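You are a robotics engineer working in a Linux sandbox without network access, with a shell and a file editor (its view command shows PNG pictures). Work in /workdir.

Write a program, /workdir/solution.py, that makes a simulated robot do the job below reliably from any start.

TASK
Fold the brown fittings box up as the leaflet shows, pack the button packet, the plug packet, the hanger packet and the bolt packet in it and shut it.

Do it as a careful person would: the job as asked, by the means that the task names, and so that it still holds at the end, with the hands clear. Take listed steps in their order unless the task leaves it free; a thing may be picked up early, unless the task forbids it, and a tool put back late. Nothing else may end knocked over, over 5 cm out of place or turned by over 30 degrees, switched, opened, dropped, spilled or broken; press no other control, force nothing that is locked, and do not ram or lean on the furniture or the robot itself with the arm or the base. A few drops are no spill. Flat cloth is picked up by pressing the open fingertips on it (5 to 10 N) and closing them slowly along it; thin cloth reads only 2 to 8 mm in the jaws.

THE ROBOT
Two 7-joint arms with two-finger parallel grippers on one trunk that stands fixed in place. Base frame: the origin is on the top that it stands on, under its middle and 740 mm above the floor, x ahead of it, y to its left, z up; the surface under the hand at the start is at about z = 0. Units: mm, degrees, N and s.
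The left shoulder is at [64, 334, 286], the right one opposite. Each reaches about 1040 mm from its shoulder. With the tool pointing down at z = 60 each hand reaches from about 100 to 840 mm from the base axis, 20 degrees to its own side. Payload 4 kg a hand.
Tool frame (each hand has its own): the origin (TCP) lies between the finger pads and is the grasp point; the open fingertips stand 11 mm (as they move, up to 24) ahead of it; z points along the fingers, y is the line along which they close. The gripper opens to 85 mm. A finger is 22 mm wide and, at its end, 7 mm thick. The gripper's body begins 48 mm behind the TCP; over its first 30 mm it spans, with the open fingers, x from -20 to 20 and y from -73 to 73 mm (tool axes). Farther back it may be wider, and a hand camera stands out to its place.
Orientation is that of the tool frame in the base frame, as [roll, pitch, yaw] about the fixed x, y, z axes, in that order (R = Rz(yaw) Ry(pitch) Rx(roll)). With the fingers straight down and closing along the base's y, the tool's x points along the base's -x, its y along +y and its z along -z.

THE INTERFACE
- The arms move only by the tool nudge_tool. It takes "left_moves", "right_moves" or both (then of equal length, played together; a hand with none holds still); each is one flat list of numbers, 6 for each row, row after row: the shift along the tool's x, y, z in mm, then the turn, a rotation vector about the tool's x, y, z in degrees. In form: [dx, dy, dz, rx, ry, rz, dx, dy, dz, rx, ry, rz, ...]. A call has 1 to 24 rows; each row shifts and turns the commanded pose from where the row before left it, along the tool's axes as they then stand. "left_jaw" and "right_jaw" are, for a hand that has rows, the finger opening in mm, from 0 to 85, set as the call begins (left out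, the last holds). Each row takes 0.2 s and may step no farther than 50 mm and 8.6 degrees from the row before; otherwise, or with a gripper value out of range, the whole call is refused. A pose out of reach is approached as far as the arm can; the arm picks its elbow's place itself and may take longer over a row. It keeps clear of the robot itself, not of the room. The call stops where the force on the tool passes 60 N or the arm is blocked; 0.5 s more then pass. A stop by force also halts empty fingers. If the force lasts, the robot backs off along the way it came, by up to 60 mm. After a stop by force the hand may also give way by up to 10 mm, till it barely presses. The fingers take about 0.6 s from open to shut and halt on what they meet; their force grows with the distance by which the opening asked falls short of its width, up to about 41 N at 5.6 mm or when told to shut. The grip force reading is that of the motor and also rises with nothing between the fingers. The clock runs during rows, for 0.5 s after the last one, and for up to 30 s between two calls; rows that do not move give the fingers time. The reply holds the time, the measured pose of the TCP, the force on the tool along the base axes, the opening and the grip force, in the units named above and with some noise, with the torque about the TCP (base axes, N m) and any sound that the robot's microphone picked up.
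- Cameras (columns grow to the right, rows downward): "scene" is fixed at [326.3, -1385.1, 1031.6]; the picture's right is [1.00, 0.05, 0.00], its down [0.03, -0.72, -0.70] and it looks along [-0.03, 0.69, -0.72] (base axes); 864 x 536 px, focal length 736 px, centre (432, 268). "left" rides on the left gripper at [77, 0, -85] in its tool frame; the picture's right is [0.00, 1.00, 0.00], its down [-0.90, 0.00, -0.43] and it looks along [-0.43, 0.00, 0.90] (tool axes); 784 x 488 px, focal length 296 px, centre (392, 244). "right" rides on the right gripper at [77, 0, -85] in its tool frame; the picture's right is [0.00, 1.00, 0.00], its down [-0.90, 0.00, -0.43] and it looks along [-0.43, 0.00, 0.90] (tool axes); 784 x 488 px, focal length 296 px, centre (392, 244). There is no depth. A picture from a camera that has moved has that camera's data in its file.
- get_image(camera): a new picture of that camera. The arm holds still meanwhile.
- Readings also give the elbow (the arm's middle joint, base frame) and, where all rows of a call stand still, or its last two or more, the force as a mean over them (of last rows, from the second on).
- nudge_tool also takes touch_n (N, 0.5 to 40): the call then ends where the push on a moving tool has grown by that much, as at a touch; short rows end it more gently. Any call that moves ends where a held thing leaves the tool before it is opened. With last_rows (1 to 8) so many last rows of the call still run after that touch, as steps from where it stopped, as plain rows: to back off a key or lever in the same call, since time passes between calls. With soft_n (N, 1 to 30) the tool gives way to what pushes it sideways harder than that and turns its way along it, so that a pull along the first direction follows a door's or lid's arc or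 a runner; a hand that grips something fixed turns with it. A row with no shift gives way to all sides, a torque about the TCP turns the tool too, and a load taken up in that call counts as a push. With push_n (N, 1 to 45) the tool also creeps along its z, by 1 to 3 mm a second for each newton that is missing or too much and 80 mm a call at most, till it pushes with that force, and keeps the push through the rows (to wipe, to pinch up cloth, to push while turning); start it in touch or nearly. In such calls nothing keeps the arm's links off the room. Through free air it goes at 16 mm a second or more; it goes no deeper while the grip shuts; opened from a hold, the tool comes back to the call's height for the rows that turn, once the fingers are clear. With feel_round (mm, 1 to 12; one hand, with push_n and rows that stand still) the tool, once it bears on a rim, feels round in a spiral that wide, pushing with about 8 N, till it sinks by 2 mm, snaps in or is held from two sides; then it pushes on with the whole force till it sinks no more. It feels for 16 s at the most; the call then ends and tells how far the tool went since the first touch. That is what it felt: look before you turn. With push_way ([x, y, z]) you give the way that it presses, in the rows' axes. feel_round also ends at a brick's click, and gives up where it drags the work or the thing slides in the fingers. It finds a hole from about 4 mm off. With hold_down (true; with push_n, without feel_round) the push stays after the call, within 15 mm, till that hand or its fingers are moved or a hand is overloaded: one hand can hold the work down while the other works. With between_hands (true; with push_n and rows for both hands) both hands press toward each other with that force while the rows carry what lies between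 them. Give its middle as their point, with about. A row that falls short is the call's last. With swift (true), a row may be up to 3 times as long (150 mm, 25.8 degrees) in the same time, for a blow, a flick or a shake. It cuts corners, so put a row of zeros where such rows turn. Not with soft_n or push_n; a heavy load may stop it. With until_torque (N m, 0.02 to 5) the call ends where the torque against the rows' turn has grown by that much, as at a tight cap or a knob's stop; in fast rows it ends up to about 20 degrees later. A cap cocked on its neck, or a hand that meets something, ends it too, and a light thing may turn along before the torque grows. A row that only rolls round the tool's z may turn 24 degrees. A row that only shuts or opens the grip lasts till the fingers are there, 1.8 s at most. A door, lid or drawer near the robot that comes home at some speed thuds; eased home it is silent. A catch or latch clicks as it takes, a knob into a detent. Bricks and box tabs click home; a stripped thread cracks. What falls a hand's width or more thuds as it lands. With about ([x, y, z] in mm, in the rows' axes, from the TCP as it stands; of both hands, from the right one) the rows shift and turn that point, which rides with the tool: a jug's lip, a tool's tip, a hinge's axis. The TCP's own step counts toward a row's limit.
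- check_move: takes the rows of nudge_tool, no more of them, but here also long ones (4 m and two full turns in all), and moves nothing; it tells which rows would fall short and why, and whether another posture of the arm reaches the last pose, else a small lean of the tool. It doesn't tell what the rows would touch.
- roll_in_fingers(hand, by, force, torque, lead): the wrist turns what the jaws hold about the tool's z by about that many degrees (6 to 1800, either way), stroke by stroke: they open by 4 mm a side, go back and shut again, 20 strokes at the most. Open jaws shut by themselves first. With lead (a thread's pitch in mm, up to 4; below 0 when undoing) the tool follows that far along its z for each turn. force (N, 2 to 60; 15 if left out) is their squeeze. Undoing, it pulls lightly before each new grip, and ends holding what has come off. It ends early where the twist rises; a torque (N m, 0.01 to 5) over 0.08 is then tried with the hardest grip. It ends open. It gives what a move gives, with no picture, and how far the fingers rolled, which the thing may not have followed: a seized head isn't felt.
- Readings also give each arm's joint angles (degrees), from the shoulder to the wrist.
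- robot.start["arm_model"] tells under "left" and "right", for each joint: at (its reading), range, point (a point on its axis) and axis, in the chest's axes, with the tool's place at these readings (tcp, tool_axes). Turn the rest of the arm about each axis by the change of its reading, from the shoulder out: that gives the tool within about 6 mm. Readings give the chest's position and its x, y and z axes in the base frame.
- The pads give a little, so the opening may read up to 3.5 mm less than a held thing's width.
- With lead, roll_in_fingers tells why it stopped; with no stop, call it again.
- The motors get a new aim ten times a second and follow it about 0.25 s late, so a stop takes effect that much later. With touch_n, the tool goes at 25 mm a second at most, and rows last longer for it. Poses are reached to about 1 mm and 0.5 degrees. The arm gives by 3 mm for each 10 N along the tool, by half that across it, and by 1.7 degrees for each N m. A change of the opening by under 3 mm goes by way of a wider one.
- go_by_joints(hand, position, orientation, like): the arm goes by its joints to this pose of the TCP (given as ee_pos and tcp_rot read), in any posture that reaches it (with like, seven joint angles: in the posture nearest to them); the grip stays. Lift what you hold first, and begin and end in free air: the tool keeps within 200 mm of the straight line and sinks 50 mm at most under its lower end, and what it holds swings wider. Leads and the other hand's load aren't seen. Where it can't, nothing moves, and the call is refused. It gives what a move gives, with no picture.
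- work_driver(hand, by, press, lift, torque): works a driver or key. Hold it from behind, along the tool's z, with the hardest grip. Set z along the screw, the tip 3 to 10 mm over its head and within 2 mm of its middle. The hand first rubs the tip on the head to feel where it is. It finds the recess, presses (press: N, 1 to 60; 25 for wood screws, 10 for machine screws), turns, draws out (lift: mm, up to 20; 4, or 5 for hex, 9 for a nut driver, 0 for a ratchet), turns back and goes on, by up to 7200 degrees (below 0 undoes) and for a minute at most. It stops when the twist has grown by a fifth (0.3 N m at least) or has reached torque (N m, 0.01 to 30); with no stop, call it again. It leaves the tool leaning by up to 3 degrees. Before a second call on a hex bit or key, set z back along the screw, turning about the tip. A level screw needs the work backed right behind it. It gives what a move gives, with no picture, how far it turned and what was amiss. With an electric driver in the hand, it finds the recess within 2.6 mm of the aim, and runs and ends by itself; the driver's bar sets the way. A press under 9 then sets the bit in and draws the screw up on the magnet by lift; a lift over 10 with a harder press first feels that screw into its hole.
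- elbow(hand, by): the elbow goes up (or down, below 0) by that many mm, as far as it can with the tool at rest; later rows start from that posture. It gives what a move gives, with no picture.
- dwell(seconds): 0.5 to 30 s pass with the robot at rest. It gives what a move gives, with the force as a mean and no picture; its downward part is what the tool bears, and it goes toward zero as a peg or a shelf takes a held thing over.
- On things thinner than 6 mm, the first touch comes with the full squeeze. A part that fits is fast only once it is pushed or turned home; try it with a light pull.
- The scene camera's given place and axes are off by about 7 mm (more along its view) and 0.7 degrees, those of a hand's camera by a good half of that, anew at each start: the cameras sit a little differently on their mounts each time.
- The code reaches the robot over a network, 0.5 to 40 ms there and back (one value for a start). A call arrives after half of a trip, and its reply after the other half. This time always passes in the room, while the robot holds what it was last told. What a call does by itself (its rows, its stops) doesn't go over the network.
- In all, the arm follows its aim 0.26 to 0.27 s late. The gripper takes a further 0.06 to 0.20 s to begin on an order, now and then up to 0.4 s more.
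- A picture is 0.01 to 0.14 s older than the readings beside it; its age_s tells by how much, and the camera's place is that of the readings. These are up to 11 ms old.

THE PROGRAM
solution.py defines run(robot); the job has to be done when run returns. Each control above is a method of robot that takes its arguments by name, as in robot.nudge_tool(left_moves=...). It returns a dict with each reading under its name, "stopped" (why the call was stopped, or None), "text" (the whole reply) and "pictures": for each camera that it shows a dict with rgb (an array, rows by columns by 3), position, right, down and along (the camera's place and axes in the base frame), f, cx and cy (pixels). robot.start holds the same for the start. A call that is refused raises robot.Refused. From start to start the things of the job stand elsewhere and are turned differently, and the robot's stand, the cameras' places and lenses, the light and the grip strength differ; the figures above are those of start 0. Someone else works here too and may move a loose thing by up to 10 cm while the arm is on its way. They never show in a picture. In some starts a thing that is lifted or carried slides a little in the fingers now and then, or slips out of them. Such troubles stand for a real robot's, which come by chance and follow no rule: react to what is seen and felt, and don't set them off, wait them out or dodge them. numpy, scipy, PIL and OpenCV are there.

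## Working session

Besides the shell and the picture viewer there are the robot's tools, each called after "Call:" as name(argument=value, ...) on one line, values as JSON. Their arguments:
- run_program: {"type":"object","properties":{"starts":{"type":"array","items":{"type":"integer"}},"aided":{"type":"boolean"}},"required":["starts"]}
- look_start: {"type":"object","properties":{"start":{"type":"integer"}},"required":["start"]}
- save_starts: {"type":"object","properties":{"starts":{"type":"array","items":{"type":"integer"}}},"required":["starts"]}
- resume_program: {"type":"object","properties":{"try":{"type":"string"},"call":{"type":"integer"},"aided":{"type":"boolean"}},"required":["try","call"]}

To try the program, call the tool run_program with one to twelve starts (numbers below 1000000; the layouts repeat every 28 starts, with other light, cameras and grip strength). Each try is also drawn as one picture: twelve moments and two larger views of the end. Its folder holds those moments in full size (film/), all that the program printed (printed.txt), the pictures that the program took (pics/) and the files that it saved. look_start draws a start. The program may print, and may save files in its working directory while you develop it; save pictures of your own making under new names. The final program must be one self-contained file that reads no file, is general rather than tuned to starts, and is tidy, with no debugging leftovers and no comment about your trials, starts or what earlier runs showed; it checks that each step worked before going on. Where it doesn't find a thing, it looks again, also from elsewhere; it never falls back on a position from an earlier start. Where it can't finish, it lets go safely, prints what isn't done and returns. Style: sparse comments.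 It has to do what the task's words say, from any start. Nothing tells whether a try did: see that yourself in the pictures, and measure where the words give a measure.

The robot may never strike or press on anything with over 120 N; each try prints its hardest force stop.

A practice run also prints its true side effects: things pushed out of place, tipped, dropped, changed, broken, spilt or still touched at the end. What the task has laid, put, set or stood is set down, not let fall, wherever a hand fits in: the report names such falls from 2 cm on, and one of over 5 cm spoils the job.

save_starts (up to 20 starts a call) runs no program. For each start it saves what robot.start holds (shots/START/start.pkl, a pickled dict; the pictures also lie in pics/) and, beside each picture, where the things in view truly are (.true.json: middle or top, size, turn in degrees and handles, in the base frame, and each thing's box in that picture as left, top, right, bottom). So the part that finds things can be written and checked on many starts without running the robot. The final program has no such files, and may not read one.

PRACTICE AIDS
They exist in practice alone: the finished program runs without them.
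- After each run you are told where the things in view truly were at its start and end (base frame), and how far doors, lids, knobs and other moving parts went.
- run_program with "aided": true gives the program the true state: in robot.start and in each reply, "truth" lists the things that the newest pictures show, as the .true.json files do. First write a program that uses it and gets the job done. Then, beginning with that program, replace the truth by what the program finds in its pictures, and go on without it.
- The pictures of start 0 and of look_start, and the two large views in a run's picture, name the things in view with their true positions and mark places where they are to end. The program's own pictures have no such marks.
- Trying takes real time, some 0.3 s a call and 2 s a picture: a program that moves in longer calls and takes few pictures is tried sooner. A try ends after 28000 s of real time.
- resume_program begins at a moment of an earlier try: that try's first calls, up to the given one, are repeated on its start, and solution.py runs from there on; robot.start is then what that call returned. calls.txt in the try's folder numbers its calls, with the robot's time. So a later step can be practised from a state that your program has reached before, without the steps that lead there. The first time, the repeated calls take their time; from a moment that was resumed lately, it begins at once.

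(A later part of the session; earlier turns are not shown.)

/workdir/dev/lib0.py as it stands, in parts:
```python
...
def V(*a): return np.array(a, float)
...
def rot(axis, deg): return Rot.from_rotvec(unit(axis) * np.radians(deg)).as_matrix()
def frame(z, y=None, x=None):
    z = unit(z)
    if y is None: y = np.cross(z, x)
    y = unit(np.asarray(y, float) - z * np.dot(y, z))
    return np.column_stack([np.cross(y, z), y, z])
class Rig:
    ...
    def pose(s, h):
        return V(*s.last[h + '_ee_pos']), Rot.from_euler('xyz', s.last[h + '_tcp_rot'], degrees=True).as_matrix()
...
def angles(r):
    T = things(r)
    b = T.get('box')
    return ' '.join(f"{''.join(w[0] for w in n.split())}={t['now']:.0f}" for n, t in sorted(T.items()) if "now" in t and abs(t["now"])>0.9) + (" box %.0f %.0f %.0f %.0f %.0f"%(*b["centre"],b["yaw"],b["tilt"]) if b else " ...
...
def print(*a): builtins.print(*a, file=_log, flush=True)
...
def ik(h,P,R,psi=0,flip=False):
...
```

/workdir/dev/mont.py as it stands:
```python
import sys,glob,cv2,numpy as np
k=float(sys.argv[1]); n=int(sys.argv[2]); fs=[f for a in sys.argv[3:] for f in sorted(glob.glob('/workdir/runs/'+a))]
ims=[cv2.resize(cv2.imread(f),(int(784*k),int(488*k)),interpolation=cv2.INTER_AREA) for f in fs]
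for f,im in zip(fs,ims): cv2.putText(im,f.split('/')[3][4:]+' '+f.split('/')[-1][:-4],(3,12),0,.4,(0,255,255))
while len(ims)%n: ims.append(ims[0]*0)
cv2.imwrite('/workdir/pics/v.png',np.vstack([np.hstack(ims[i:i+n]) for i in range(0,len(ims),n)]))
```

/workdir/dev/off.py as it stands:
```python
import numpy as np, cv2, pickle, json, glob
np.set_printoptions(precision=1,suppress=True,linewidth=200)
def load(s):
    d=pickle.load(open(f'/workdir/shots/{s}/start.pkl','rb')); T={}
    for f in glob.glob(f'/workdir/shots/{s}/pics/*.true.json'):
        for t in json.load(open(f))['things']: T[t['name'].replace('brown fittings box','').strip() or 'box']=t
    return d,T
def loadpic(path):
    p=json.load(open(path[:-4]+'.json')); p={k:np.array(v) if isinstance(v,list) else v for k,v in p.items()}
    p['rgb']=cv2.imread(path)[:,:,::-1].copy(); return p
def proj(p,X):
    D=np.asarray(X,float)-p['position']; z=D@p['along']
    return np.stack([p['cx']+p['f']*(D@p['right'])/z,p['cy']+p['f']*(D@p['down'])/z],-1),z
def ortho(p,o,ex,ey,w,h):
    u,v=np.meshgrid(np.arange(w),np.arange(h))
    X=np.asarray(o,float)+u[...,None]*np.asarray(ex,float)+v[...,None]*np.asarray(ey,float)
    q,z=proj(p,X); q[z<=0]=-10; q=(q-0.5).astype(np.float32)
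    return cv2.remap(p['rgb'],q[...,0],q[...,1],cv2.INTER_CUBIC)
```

View /workdir/pics/v.png

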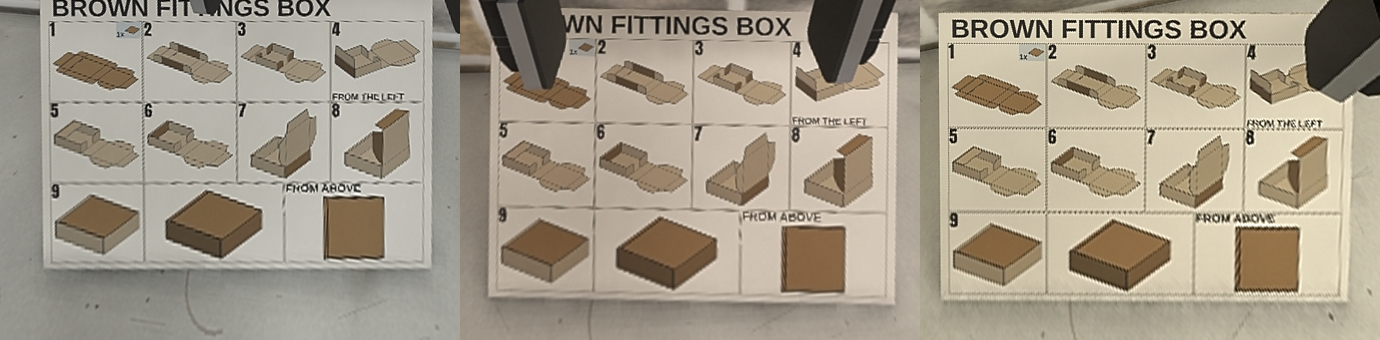

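```bash
cd /workdir
cat > dev/x.py <<'EOF'
import sys; sys.path.insert(0,'dev')
from off import *
ims=[]
for s,f,ax in((0,'015_scene',0),(23,'015_scene',0),(22,'010_right',1),(20,'009_left',1),(12,'015_scene',1)):
    p=loadpic(f'runs/051_start{s}/pics/{f}.png'); e=np.eye(3)[ax]
    im=ortho(p,-e*200+[0,0,500],e*1.25,(0,0,-1.25),320,440)
    for a in range(-200,201,50):
        for z in range(0,501,50): cv2.circle(im,(int((a+200)/1.25),int((500-z)/1.25)),2 if a==0 else 1,(255,0,0),-1)
    ims.append(im)
cv2.imwrite('pics/v.png',np.hstack(ims)[:,:,::-1])
EOF
python3 dev/x.py
cat > dev/t1.py <<'EOF'
import re
def run(robot):
    g=Rig(robot); rng=np.random.default_rng(1); out=[]; Z=V(0,0,1)
    def jump(h,P,R):
        g.last=robot.go_by_joints(hand=h,position=list(P),orientation=list(Rot.from_matrix(R).as_euler('xyz',degrees=True)),like=list(ik(h,P,R))); g.cmd[h]=g.pose(h)
    def ori(az,lean,roll): return rot(Z,az)@rot(V(0,1,0),lean)@frame(-Z,y=(0,1,0))@rot(Z,roll)
    def probe(h,way):
        rows,done=g.rows(g.cmd[h],way)
        try: r=robot.check_move(**{h+'_moves':rows})
        except robot.Refused as e: print('ref',e); return
        o='left' if h=='right' else 'right'
        out.append((h,way,g.pose(o),g.last[o+'_joint angles'],r['text']))
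        if len(out)%25==1: print(r['text'][:500],[k for k in r])
    jump('left',V(400,400,300),ori(0,0,180)); jump('right',V(400,-250,200),ori(0,0,180))
    for i in range(40):
        R=ori(0,rng.uniform(0,30),rng.uniform(90,270)); y=rng.uniform(-110,60); z=rng.uniform(25,120)
        probe('right',[(V(300,y,z),R),(V(0,y,z),R)])
    for i in range(20):
        R=ori(0,rng.uniform(25,45),rng.uniform(60,300)); z=rng.uniform(25,60)
        probe('right',[(V(350,-330,z),R),(V(60,-330,z),R)])
    for i in range(20):
        R=ori(-20,rng.uniform(10,35),rng.uniform(120,300)); z=rng.uniform(25,60)
        probe('right',[(V(200,50,z),R),(V(80,300,z),R)])
    for k in range(6):
        try: jump('left',V(350,50,60),ori(rng.uniform(30,150),rng.uniform(0,25),[180,90,270,150,210,100][k]))
        except robot.Refused as e: print(e); continue
        for i in range(20):
            R=ori(rng.uniform(-180,0),rng.uniform(0,20),0); R=R@rot(Z,-rng.uniform(-130,130)+ik('right',V(350,-100,60),R)[6]); x=rng.uniform(300,420); z=rng.uniform(30,130)
            probe('right',[(V(x,-250,z),R),(V(x,60,z),R)])
    pickle.dump(out,open('probe.pkl','wb'))
EOF
cat dev/lib0.py dev/t1.py > solution.py
```

```text
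(no output)
```

View /workdir/pics/v.png

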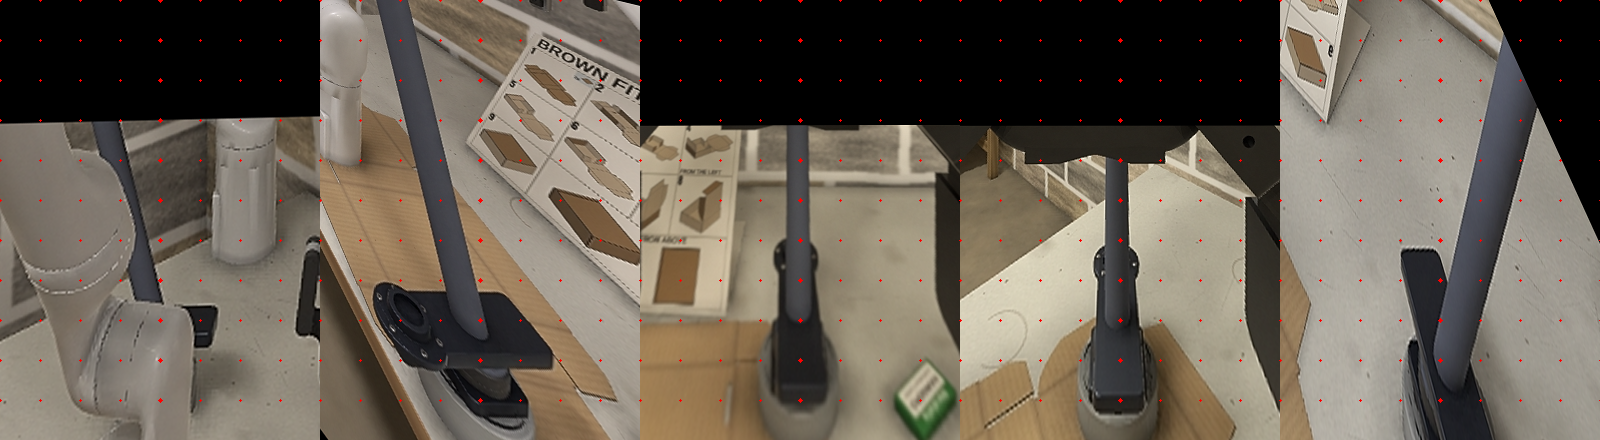

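Call:
run_program(starts=[22], aided=true)

```text
start 22: the program ran to its end; ended at 61 s after 208 calls; force stops 0; side effects: none; picture: runs/052_start22/film.png
truly, at the start (base frame, mm): brown fittings box middle [59.0, -159.0, 2.0], turned -177.0 degrees; button packet middle [209.0, 189.0, 10.0], turned -116.0 degrees; brown fittings box inside top [59.0, -161.0, 3.0], turned -177.0 degrees; plug packet middle [129.0, 163.0, 9.0], turned -84.0 degrees; hanger packet middle [9.0, 156.0, 9.0], turned -57.0 degrees; bolt packet middle [226.0, 73.0, 9.0], turned 127.0 degrees; brown fittings box left front ear middle [168.0, -47.0, 2.0], turned to -0.0 degrees (shut 90.0, open 0.0); brown fittings box left side middle [172.0, -155.0, 2.0], turned to -0.0 degrees (shut 90.0, open 0.0); brown fittings box left back ear middle [177.0, -262.0, 2.0], turned to 0.0 degrees (shut 90.0, open 0.0); brown fittings box wall top middle [53.0, -21.0, 2.0], turned to -0.0 degrees (shut 90.0, open 0.0); brown fittings box front wall middle [55.0, -51.0, 2.0], turned to -0.0 degrees (shut 90.0, open 0.0); brown fittings box inner wall middle [52.0, 8.0, 2.0], turned to -0.0 degrees (shut 90.0, open 0.0)
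truly, at the end (base frame, mm): brown fittings box middle [59.0, -159.0, 2.0], turned -177.0 degrees; button packet middle [209.0, 189.0, 10.0], turned -116.0 degrees; brown fittings box inside top [59.0, -161.0, 3.0], turned -177.0 degrees; plug packet middle [129.0, 163.0, 9.0], turned -84.0 degrees; hanger packet middle [9.0, 156.0, 9.0], turned -57.0 degrees; bolt packet middle [226.0, 73.0, 9.0], turned 127.0 degrees; brown fittings box left front ear middle [168.0, -47.0, 2.0], turned to -0.0 degrees (shut 90.0, open 0.0); brown fittings box left side middle [172.0, -155.0, 2.0], turned to -0.0 degrees (shut 90.0, open 0.0); brown fittings box left back ear middle [177.0, -262.0, 2.0], turned to 0.0 degrees (shut 90.0, open 0.0); brown fittings box inner wall middle [52.0, 8.0, 2.0], turned to -0.0 degrees (shut 90.0, open 0.0); brown fittings box wall top middle [53.0, -21.0, 2.0], turned to -0.0 degrees (shut 90.0, open 0.0); brown fittings box front wall middle [55.0, -51.0, 2.0], turned to -0.0 degrees (shut 90.0, open 0.0); brown fittings box left lid wing middle [171.0, -369.0, 2.0], turned to 0.0 degrees (shut 90.0, open 0.0); brown fittings box back wall middle [64.0, -268.0, 2.0], turned to -0.0 degrees (shut 90.0, open 0.0); brown fittings box lid middle [69.0, -371.0, 2.0], turned to 0.0 degrees (shut 90.0, open 0.0); brown fittings box right front ear middle [-58.0, -57.0, 2.0], turned to -0.0 degrees (shut 90.0, open 0.0)
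truly, parts that move: brown fittings box left front ear turns from 90 (shut) to 0 (open) degrees: -0 at the start, -0 to -0 on the way, -0 at the end; brown fittings box left side turns from 90 (shut) to 0 (open) degrees: -0 at the start, -0 to -0 on the way, -0 at the end; brown fittings box left back ear turns from 90 (shut) to 0 (open) degrees: 0 at the start, 0 to 0 on the way, 0 at the end; brown fittings box wall top turns from 90 (shut) to 0 (open) degrees: -0 at the start, -0 to -0 on the way, -0 at the end; brown fittings box front wall turns from 90 (shut) to 0 (open) degrees: -0 at the start, -0 to -0 on the way, -0 at the end; brown fittings box inner wall turns from 90 (shut) to 0 (open) degrees: -0 at the start, -0 to -0 on the way, -0 at the end; brown fittings box left lid wing turns from 90 (shut) to 0 (open) degrees: 0 at the start, 0 to 0 on the way, 0 at the end; brown fittings box back wall turns from 90 (shut) to 0 (open) degrees: -0 at the start, -0 to -0 on the way, -0 at the end
```

```bash
cd /workdir; ./last 600
```

```text
052_start22
every row is in reach ['stopped', 'text', 'every row is in reach', 'truth', 'pictures']
right hand would fall short: row 2 (row 2: the arm would meet the robot's body; short by 38.0 mm and 0.0 degrees; no clear posture reaches the last pose from here) ['stopped', 'text', 'right hand would fall short', 'truth', 'pictures']
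right hand would fall short: row 2 (row 2: the arm would meet the robot's body; short by 83.0 mm and 0.0 degrees; no clear posture reaches the last pose from here) ['stopped', 'text', 'right hand would fall short', 'truth', 'pictures']
right hand would fall short: row 2 (row 2: the arm would meet the robot's body; short by 89.0 mm and 0.0 degrees; no clear posture reaches the last pose from here) ['stopped', 'text', 'right hand would fall short', 'truth', 'pictures']
every row is in reach ['stopped', 'text', 'every row is in reach', 'truth', 'pictures']
every row is in reach ['stopped', 'text', 'every row is in reach', 'truth', 'pictures']
every row is in reach ['stopped', 'text', 'every row is in reach', 'truth', 'pictures']
right hand would fall short: row 1, 2 (row 1: joint 4 at its end (1 is at the shoulder); short by 10.0 mm and 6.0 degrees; no clear posture reaches the last pose from here; it does with the tool turned by [5.0, -14.0, -1.0] degrees about the base axes) ['stopped', 'text', 'right hand would fall short', 'truth', 'pictures']
```

```bash
mkdir -p /workdir/src && cd /workdir && cat > src/a_geom.py <<'EOF'
"""Fold the fittings box, pack the four packets and shut it.

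Box frame: origin under the middle of the base, y toward the lid, z up. Units: mm, degrees, N.
Poses are 4x4 matrices.
"""
from collections import namedtuple
from functools import cache
from itertools import combinations, product

import cv2
import numpy as np
from numpy.linalg import inv, norm
from scipy import ndimage, signal
from scipy.spatial import cKDTree
from scipy.spatial.transform import Rotation

HANDS = ("left", "right")
OTHER = {"left": "right", "right": "left"}
MIRROR = {"left": 1, "right": -1}
X, Y, Z = np.eye(3)


class Failed(Exception):
    """A step did not work."""


# ---------------------------------------------------------------- geometry

def vec(*values):
    return np.array(values, float)


def cos(angle):
    return np.cos(np.radians(angle))


def sin(angle):
    return np.sin(np.radians(angle))


def atan(y, x):
    return np.degrees(np.arctan2(y, x))


def wrap(angle):
    return (angle + 180) % 360 - 180


def unit(v):
    return v / np.maximum(norm(v, axis=-1, keepdims=True), 1e-9)


def dot(a, b):
    return np.einsum("...i,...i->...", a, b)


def pose(position, axes=np.eye(3)):
    T = np.eye(4)
    T[:3, :3], T[:3, 3] = axes, position
    return T


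def turn(axis, angle, about=(0, 0, 0)):
    R = Rotation.from_rotvec(np.multiply(axis, angle), degrees=True).as_matrix()
    return pose(about - R @ about, R)


def tool(position, z, y):
    return pose(position, np.column_stack([np.cross(y, z), y, z]))


def planar(place):
    """Poses on the table for places (x, y, yaw)."""
    place = np.asarray(place, float)
    T = np.zeros(place.shape[:-1] + (4, 4)) + np.eye(4)
    c, s = cos(place[..., 2]), sin(place[..., 2])
    T[..., 0, 0], T[..., 0, 1], T[..., 1, 0], T[..., 1, 1] = c, -s, s, c
    T[..., :2, 3] = place[..., :2]
    return T


def place_of(T):
    return vec(T[0, 3], T[1, 3], atan(T[1, 0], T[0, 0]))


def apply(T, points):
    return np.atleast_2d(points) @ np.swapaxes(T[..., :3, :3], -1, -2) + T[..., None, :3, 3]


def raised(T, height):
    return pose(Z * height) @ T


def difference(A, B):
    """Shift and rotation vector from pose A to pose B, in the axes of A."""
    D = inv(A) @ B
    return D[:3, 3], Rotation.from_matrix(D[:3, :3]).as_rotvec(degrees=True)


def stepped(A, shift, rotation):
    return A @ pose(shift) @ turn(rotation, 1)


def outline(corners, spacing):
    """Points along a closed polygon, and their outward normals."""
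    corners = np.asarray(corners, float)
    following = np.roll(corners, -1, 0)
    sense = np.sign((corners[:, 0] * following[:, 1] - corners[:, 1] * following[:, 0]).sum())
    points, normals = [], []
    for a, b in zip(corners, following):
        n = max(1, round(norm(b - a) / spacing))
        points += [vec(*(a + (b - a) * (k + 0.5) / n), 0) for k in range(n)]
        normals += [sense * unit(vec(b[1] - a[1], a[0] - b[0], 0))] * n
    return np.array(points), np.array(normals)


def rectangle(x0, x1, y0, y1):
    return [(x0, y0), (x1, y0), (x1, y1), (x0, y1)]


def at_height(corners, z):
    return np.column_stack([corners, np.full(len(corners), float(z))])


def segment_distance(points, a, b):
    along = np.clip(dot(points - a, b - a) / dot(b - a, b - a), 0, 1)
    off = points - a - along[..., None] * (b - a)
    return np.sqrt(dot(off, off))


# ---------------------------------------------------------------- the robot's build

UPPER_ARM, FOREARM, WRIST = 420.8, 314.3, 309.5
SHOULDER = {hand: vec(60, 330 * MIRROR[hand], 285.8) for hand in HANDS}
TRUNK = [(vec(60, 330, 0), vec(60, 330, 290), 50), (vec(60, -330, 0), vec(60, -330, 290), 50),
         (vec(0, 0, 0), vec(0, 0, 50), 48), (vec(-95, 0, 90), vec(45, 0, 80), 38),
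         (vec(0, 0, 90), vec(-240, 0, 990), 20)]


def tip_length(jaw):
    """How far the fingertips stand ahead of the TCP."""
    return np.sqrt(57.5 ** 2 - (jaw / 2 - 5.7) ** 2) - 33


@cache
def hand_spheres(jaw):
    """Spheres (x, y, z, radius) that fill a hand, the four of the fingertips first."""
    tip = tip_length(jaw)
    paired = [(0, jaw / 2, tip - 12, 12), (0, jaw / 2 + 2, tip - 30, 13), (0, 14 + 0.47 * jaw, -28, 19),
              (0, 30 + 0.3 * jaw, -48, 19), (0, 45 + 0.13 * jaw, -70, 20), (0, 30, -92, 24), (62, 24, -157, 27)]
    single = [(0, 0, -55, 22), (-44, 0, -103, 26), (80, 0, -102, 26), (0, 0, -112, 40), (0, 0, -155, 45),
              (0, 0, -205, 43), (0, 0, -255, 46), (0, 0, -WRIST, 54)]
    return np.array([(x, y * s, z, r) for x, y, z, r in paired for s in (1, -1)] + single)


class Posture:
    """An arm, elbow up, at one tool pose or at an array of them."""

    def __init__(self, hand, T, jaw=0):
        self.hand, self.T = hand, T
        self.wrist = T[..., :3, 3] - WRIST * T[..., :3, 2]
        d = self.wrist - SHOULDER[hand]
        self.span, self.radius = norm(d, axis=-1), norm(d[..., :2], axis=-1)
        span = np.clip(self.span, 120, UPPER_ARM + FOREARM - 0.1)
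        lift = np.degrees(np.arccos((UPPER_ARM ** 2 + span ** 2 - FOREARM ** 2) / (2 * UPPER_ARM * span)))
        q4 = np.degrees(np.arccos((span ** 2 - UPPER_ARM ** 2 - FOREARM ** 2) / (2 * UPPER_ARM * FOREARM)))
        q2 = atan(self.radius, d[..., 2]) - lift
        out = unit(d * vec(1, 1, 0))
        self.elbow = SHOULDER[hand] + UPPER_ARM * (out * sin(q2)[..., None] + Z * cos(q2)[..., None])
        ez, ey = unit(self.wrist - self.elbow), np.cross(Z, out)
        ex, fingers = np.cross(ey, ez), T[..., :3, 2]
        q5 = atan(dot(ey, fingers), dot(ex, fingers))
        q6 = np.degrees(np.arccos(np.clip(dot(ez, fingers), -1, 1)))
        q7 = atan(-dot(ez, T[..., :3, 1]), dot(ez, T[..., :3, 0]))
        m = MIRROR[hand]
        self.joints = np.stack([-m * atan(d[..., 1], d[..., 0]), q2, 0 * q2, q4, m * q5, q6, m * q7], -1)
        spheres = hand_spheres(round(jaw))
        self.centres, self.radii = apply(T, spheres[:, :3]), spheres[:, 3]

    def limb_spheres(self):
        shoulder, elbow, wrist = SHOULDER[self.hand], self.elbow[..., None, :], self.wrist[..., None, :]
        upper = shoulder + (elbow - shoulder) * vec(0.45, 0.65, 0.85, 1)[:, None]
        fore = elbow + (wrist - elbow) * vec(0.25, 0.5, 0.75)[:, None]
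        return np.concatenate([upper, fore], -2), vec(50, 50, 55, 65, 50, 45, 45)

    def range_margin(self):
        """Room left to the ends of the arm's reach and joints, a degree counting as 3 mm."""
        q = np.abs(self.joints)
        return np.min([self.span - 250, 722 - self.span, self.radius - 150, 3 * (165 - q[..., 0]),
                       3 * (160 - q[..., 4]), 3 * (113 - q[..., 5]), 3 * (q[..., 5] - 10),
                       3 * (168 - q[..., 6])], 0)

    def gap(self, other):
        """Clearance from the other arm."""
        apart = self.centres[..., :, None, :] - other.centres[..., None, :, :]
        hands = (np.sqrt(dot(apart, apart)) - self.radii[:, None] - other.radii).min((-1, -2))
        return np.minimum(hands, self.limb_gap(other))

    def limb_gap(self, other):
        gaps = []
        for a, b in ((self, other), (other, self)):
            centres, radii = a.limb_spheres()
            chain = [SHOULDER[b.hand], b.elbow, b.wrist, b.centres[..., 17, :]]
            for p, q in zip(chain, chain[1:]):
                gaps.append((segment_distance(centres, p[..., None, :], q[..., None, :]) - radii).min(-1) - 62)
        return np.min(gaps, 0)


def forward(hand, joints):
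    """Tool poses for rows of joint angles."""
    q, m = joints.T, MIRROR[hand]
    upper = Rotation.from_euler("ZY", np.column_stack([-m * q[0], q[1]]), degrees=True)
    fore = upper * Rotation.from_euler("ZY", np.column_stack([m * q[2], q[3]]), degrees=True)
    end = fore * Rotation.from_euler("ZYZ", np.column_stack([m * q[4], q[5], m * q[6] + 180]), degrees=True)
    T = np.tile(np.eye(4), (len(joints), 1, 1))
    T[:, :3, :3] = end.as_matrix()
    T[:, :3, 3] = SHOULDER[hand] + upper.apply(Z * UPPER_ARM) + fore.apply(Z * FOREARM) + end.apply(Z * WRIST)
    return T


def pointing(tip, toward=0, lean=0, roll=0, jaw=0):
    """Fingertips at tip, the hand leaning toward an azimuth, its camera that way turned on by roll."""
    down = tool(Z * tip_length(jaw), -Z, -Y)
    return pose(tip) @ turn(Z, toward) @ turn(Y, lean) @ turn(Z, roll) @ down


EOF
cat > dev/x.py <<'EOF'
exec(open('src/a_geom.py').read())
import pickle,re
np.set_printoptions(precision=1,suppress=True,linewidth=200)
T=pointing(vec(300,-100,30),40,20,70); P=Posture('right',T); print(P.joints,np.abs(forward('right',P.joints[None])[0]-T).max())
O=pickle.load(open('runs/052_start22/probe.pkl','rb')); R={}
for i,(h,way,op,oq,text) in enumerate(O):
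    m=re.search(r'short: row 2 \(row 2: ([^;]*); short by ([\d.]+) mm and ([\d.]+)',text)
    if not m or 'meet' not in m[1]: continue
    p=way[1][0]-unit(way[1][0]-way[0][0])*float(m[2]); P=Posture(h,pose(p,way[1][1]),85)
    if i<80:
        D=np.array([segment_distance(P.centres,a,b)-r-P.radii for a,b,r in TRUNK]); k=np.unravel_index(D.argmin(),D.shape)
        R.setdefault((m[1][-12:],int(k[0])),[]).append('%d:%.0f'%(k[1],D.min()))
    else:
        Q=Posture('left',pose(*op),85); D=norm(P.centres[:,None]-Q.centres,axis=2)-P.radii[:,None]-Q.radii; k=np.unravel_index(D.argmin(),D.shape)
        R.setdefault(m[1][-12:],[]).append('%d/%d:%.0f(%.0f)'%(*k,D.min(),P.limb_gap(Q)))
for k,v in R.items(): print(k,' '.join(v))
EOF
python3 dev/x.py
```

```text
[ 42.8  40.5   0.  106.1  -1.2  53.4  68.1] 3.339550858072471e-13
("robot's body", 3) 2:-36 1:-27 5:-26 5:-30 1:-2 14:-28 6:-26 1:-19 7:-24 2:-22 1:-25 0:-21 7:-11 0:-28 1:-30 1:-6 14:-12 0:-3 14:-9 5:-15 14:-18 1:-33 0:-45 5:-17 5:-22 4:-23 14:-17 0:-39 5:-15 1:-28 0:-17 0:-42 7:-32 4:-17 1:-10
("robot's body", 4) 13:1
("robot's body", 1) 4:11 0:11 4:10 0:16 1:9 1:13 1:12 5:13 4:7 0:14 1:12 0:14 0:14 1:14 0:12 0:15
("robot's body", 0) 4:8 5:6 5:6 5:7 4:7 4:2 5:2 5:5 5:5 15:2 5:2 5:5 5:6 15:-4 5:5 5:7 1:7 15:10 5:4 5:5
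he other arm 6/17:-52(47) 13/17:-47(17) 4/4:-27(39) 11/15:-30(15) 5/10:-32(41) 17/15:-34(52) 15/18:-34(17) 17/15:-27(29) 9/11:-11(14) 11/15:-24(9) 15/18:-43(27) 11/15:-28(38) 16/18:-25(53) 15/17:-41(31) 8/14:-37(3) 13/19:-8(74) 13/18:-56(32) 16/18:-33(69) 16/18:-33(64) 16/13:-26(65) 16/18:-20(65) 6/11:-38(62) 11/13:-31(61) 16/18:-52(81) 16/18:-52(103) 11/17:-49(24) 5/10:-36(52) 16/17:-48(46) 18/12:-42(53) 11/17:-46(28) 15/18:-26(73) 16/13:-34(84) 14/8:-20(65) 17/10:-43(41) 16/18:-48(78) 3/8:-26(115) 10/15:-29(78) 7/17:-50(37) 15/17:-42(54) 17/11:-35(59) 16/18:-57(90) 6/15:-26(61) 13/18:-34(32) 14/15:-18(46) 9/6:-30(8) 12/18:-35(36) 13/18:-63(28) 6/17:-30(15) 16/18:-48(85) 15/18:-38(23) 17/15:-19(29) 9/14:-28(9) 6/15:-24(86) 11/15:-31(35) 9/18:-44(54) 15/18:-28(17) 17/15:-46(38) 12/18:-52(50) 12/18:-43(78) 17/9:-45(42) 15/18:-40(29) 16/18:-45(62) 9/17:-48(27) 15/18:-34(41) 11/17:-42(37) 9/17:-56(43) 16/18:-30(96) 15/18:-22(64)
```

```bash
cd /workdir
cat > dev/x.py <<'EOF'
import sys; sys.path.insert(0,'dev')
from off import *
d,T=load(10); t=T['box']; a=np.radians(t['yaw']); ex=np.array([np.cos(a),np.sin(a),0]); ey=np.array([-np.sin(a),np.cos(a),0])
p=loadpic('runs/051_start10/pics/010_right.png'); k=.4
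im=ortho(p,np.array([*t['centre'][:2],3])-ex*160-ey*220,ey*k,ex*k,int(580/k),int(320/k))
for y in range(-200,351,50):
    cv2.putText(im,str(y),(int((y+220)/k),12),0,.4,(255,0,0))
    for x in range(-150,151,50): cv2.circle(im,(int((y+220)/k),int((x+160)/k)),2,(255,0,0),-1)
cv2.imwrite('pics/v.png',im[:,:,::-1])
import collections; A=collections.defaultdict(list)
for s in range(28):
    d,T=load(s); b=T['box']
    C=[(n,t) for n,t in T.items() if 'moves' in t]
    a=np.radians(b['yaw']); R=np.array([[np.cos(a),np.sin(a)],[-np.sin(a),np.cos(a)]])
    for n,t in C: A[n].append(np.r_[R@(np.array(t['centre'][:2])-b['centre'][:2]),R@(np.array(t['pivot'][:2])-b['centre'][:2])])
for n,v in sorted(A.items()): print(n,len(v),np.mean(v,0))
EOF
python3 dev/x.py
```

```text
back wall 12 [  0.1 108.2  -0.1  81.5]
front wall 22 [  -0.1 -108.4   -0.1  -81.7]
inner wall 22 [  -0.  -167.6   -0.  -141.5]
left back ear 9 [-112.9  108.  -113.8   78.3]
left front ear 22 [-113.2 -107.6 -113.9  -78.2]
left lid wing 4 [-102.7  215.   -81.8  211.2]
left side 20 [-113.3    0.1  -86.6    0. ]
lid 5 [  0.1 211.4  -0.1 134.9]
lid flap 3 [  1.2 309.4   1.2 287.6]
right back ear 18 [112.9 107.3 113.7  78.1]
right front ear 19 [ 113.  -107.4  113.7  -78.2]
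right lid wing 10 [102.  214.8  81.6 211.3]
right side 19 [113.1  -0.1  86.4  -0.1]
wall top 21 [  -0.1 -138.3   -0.1 -134.6]
```

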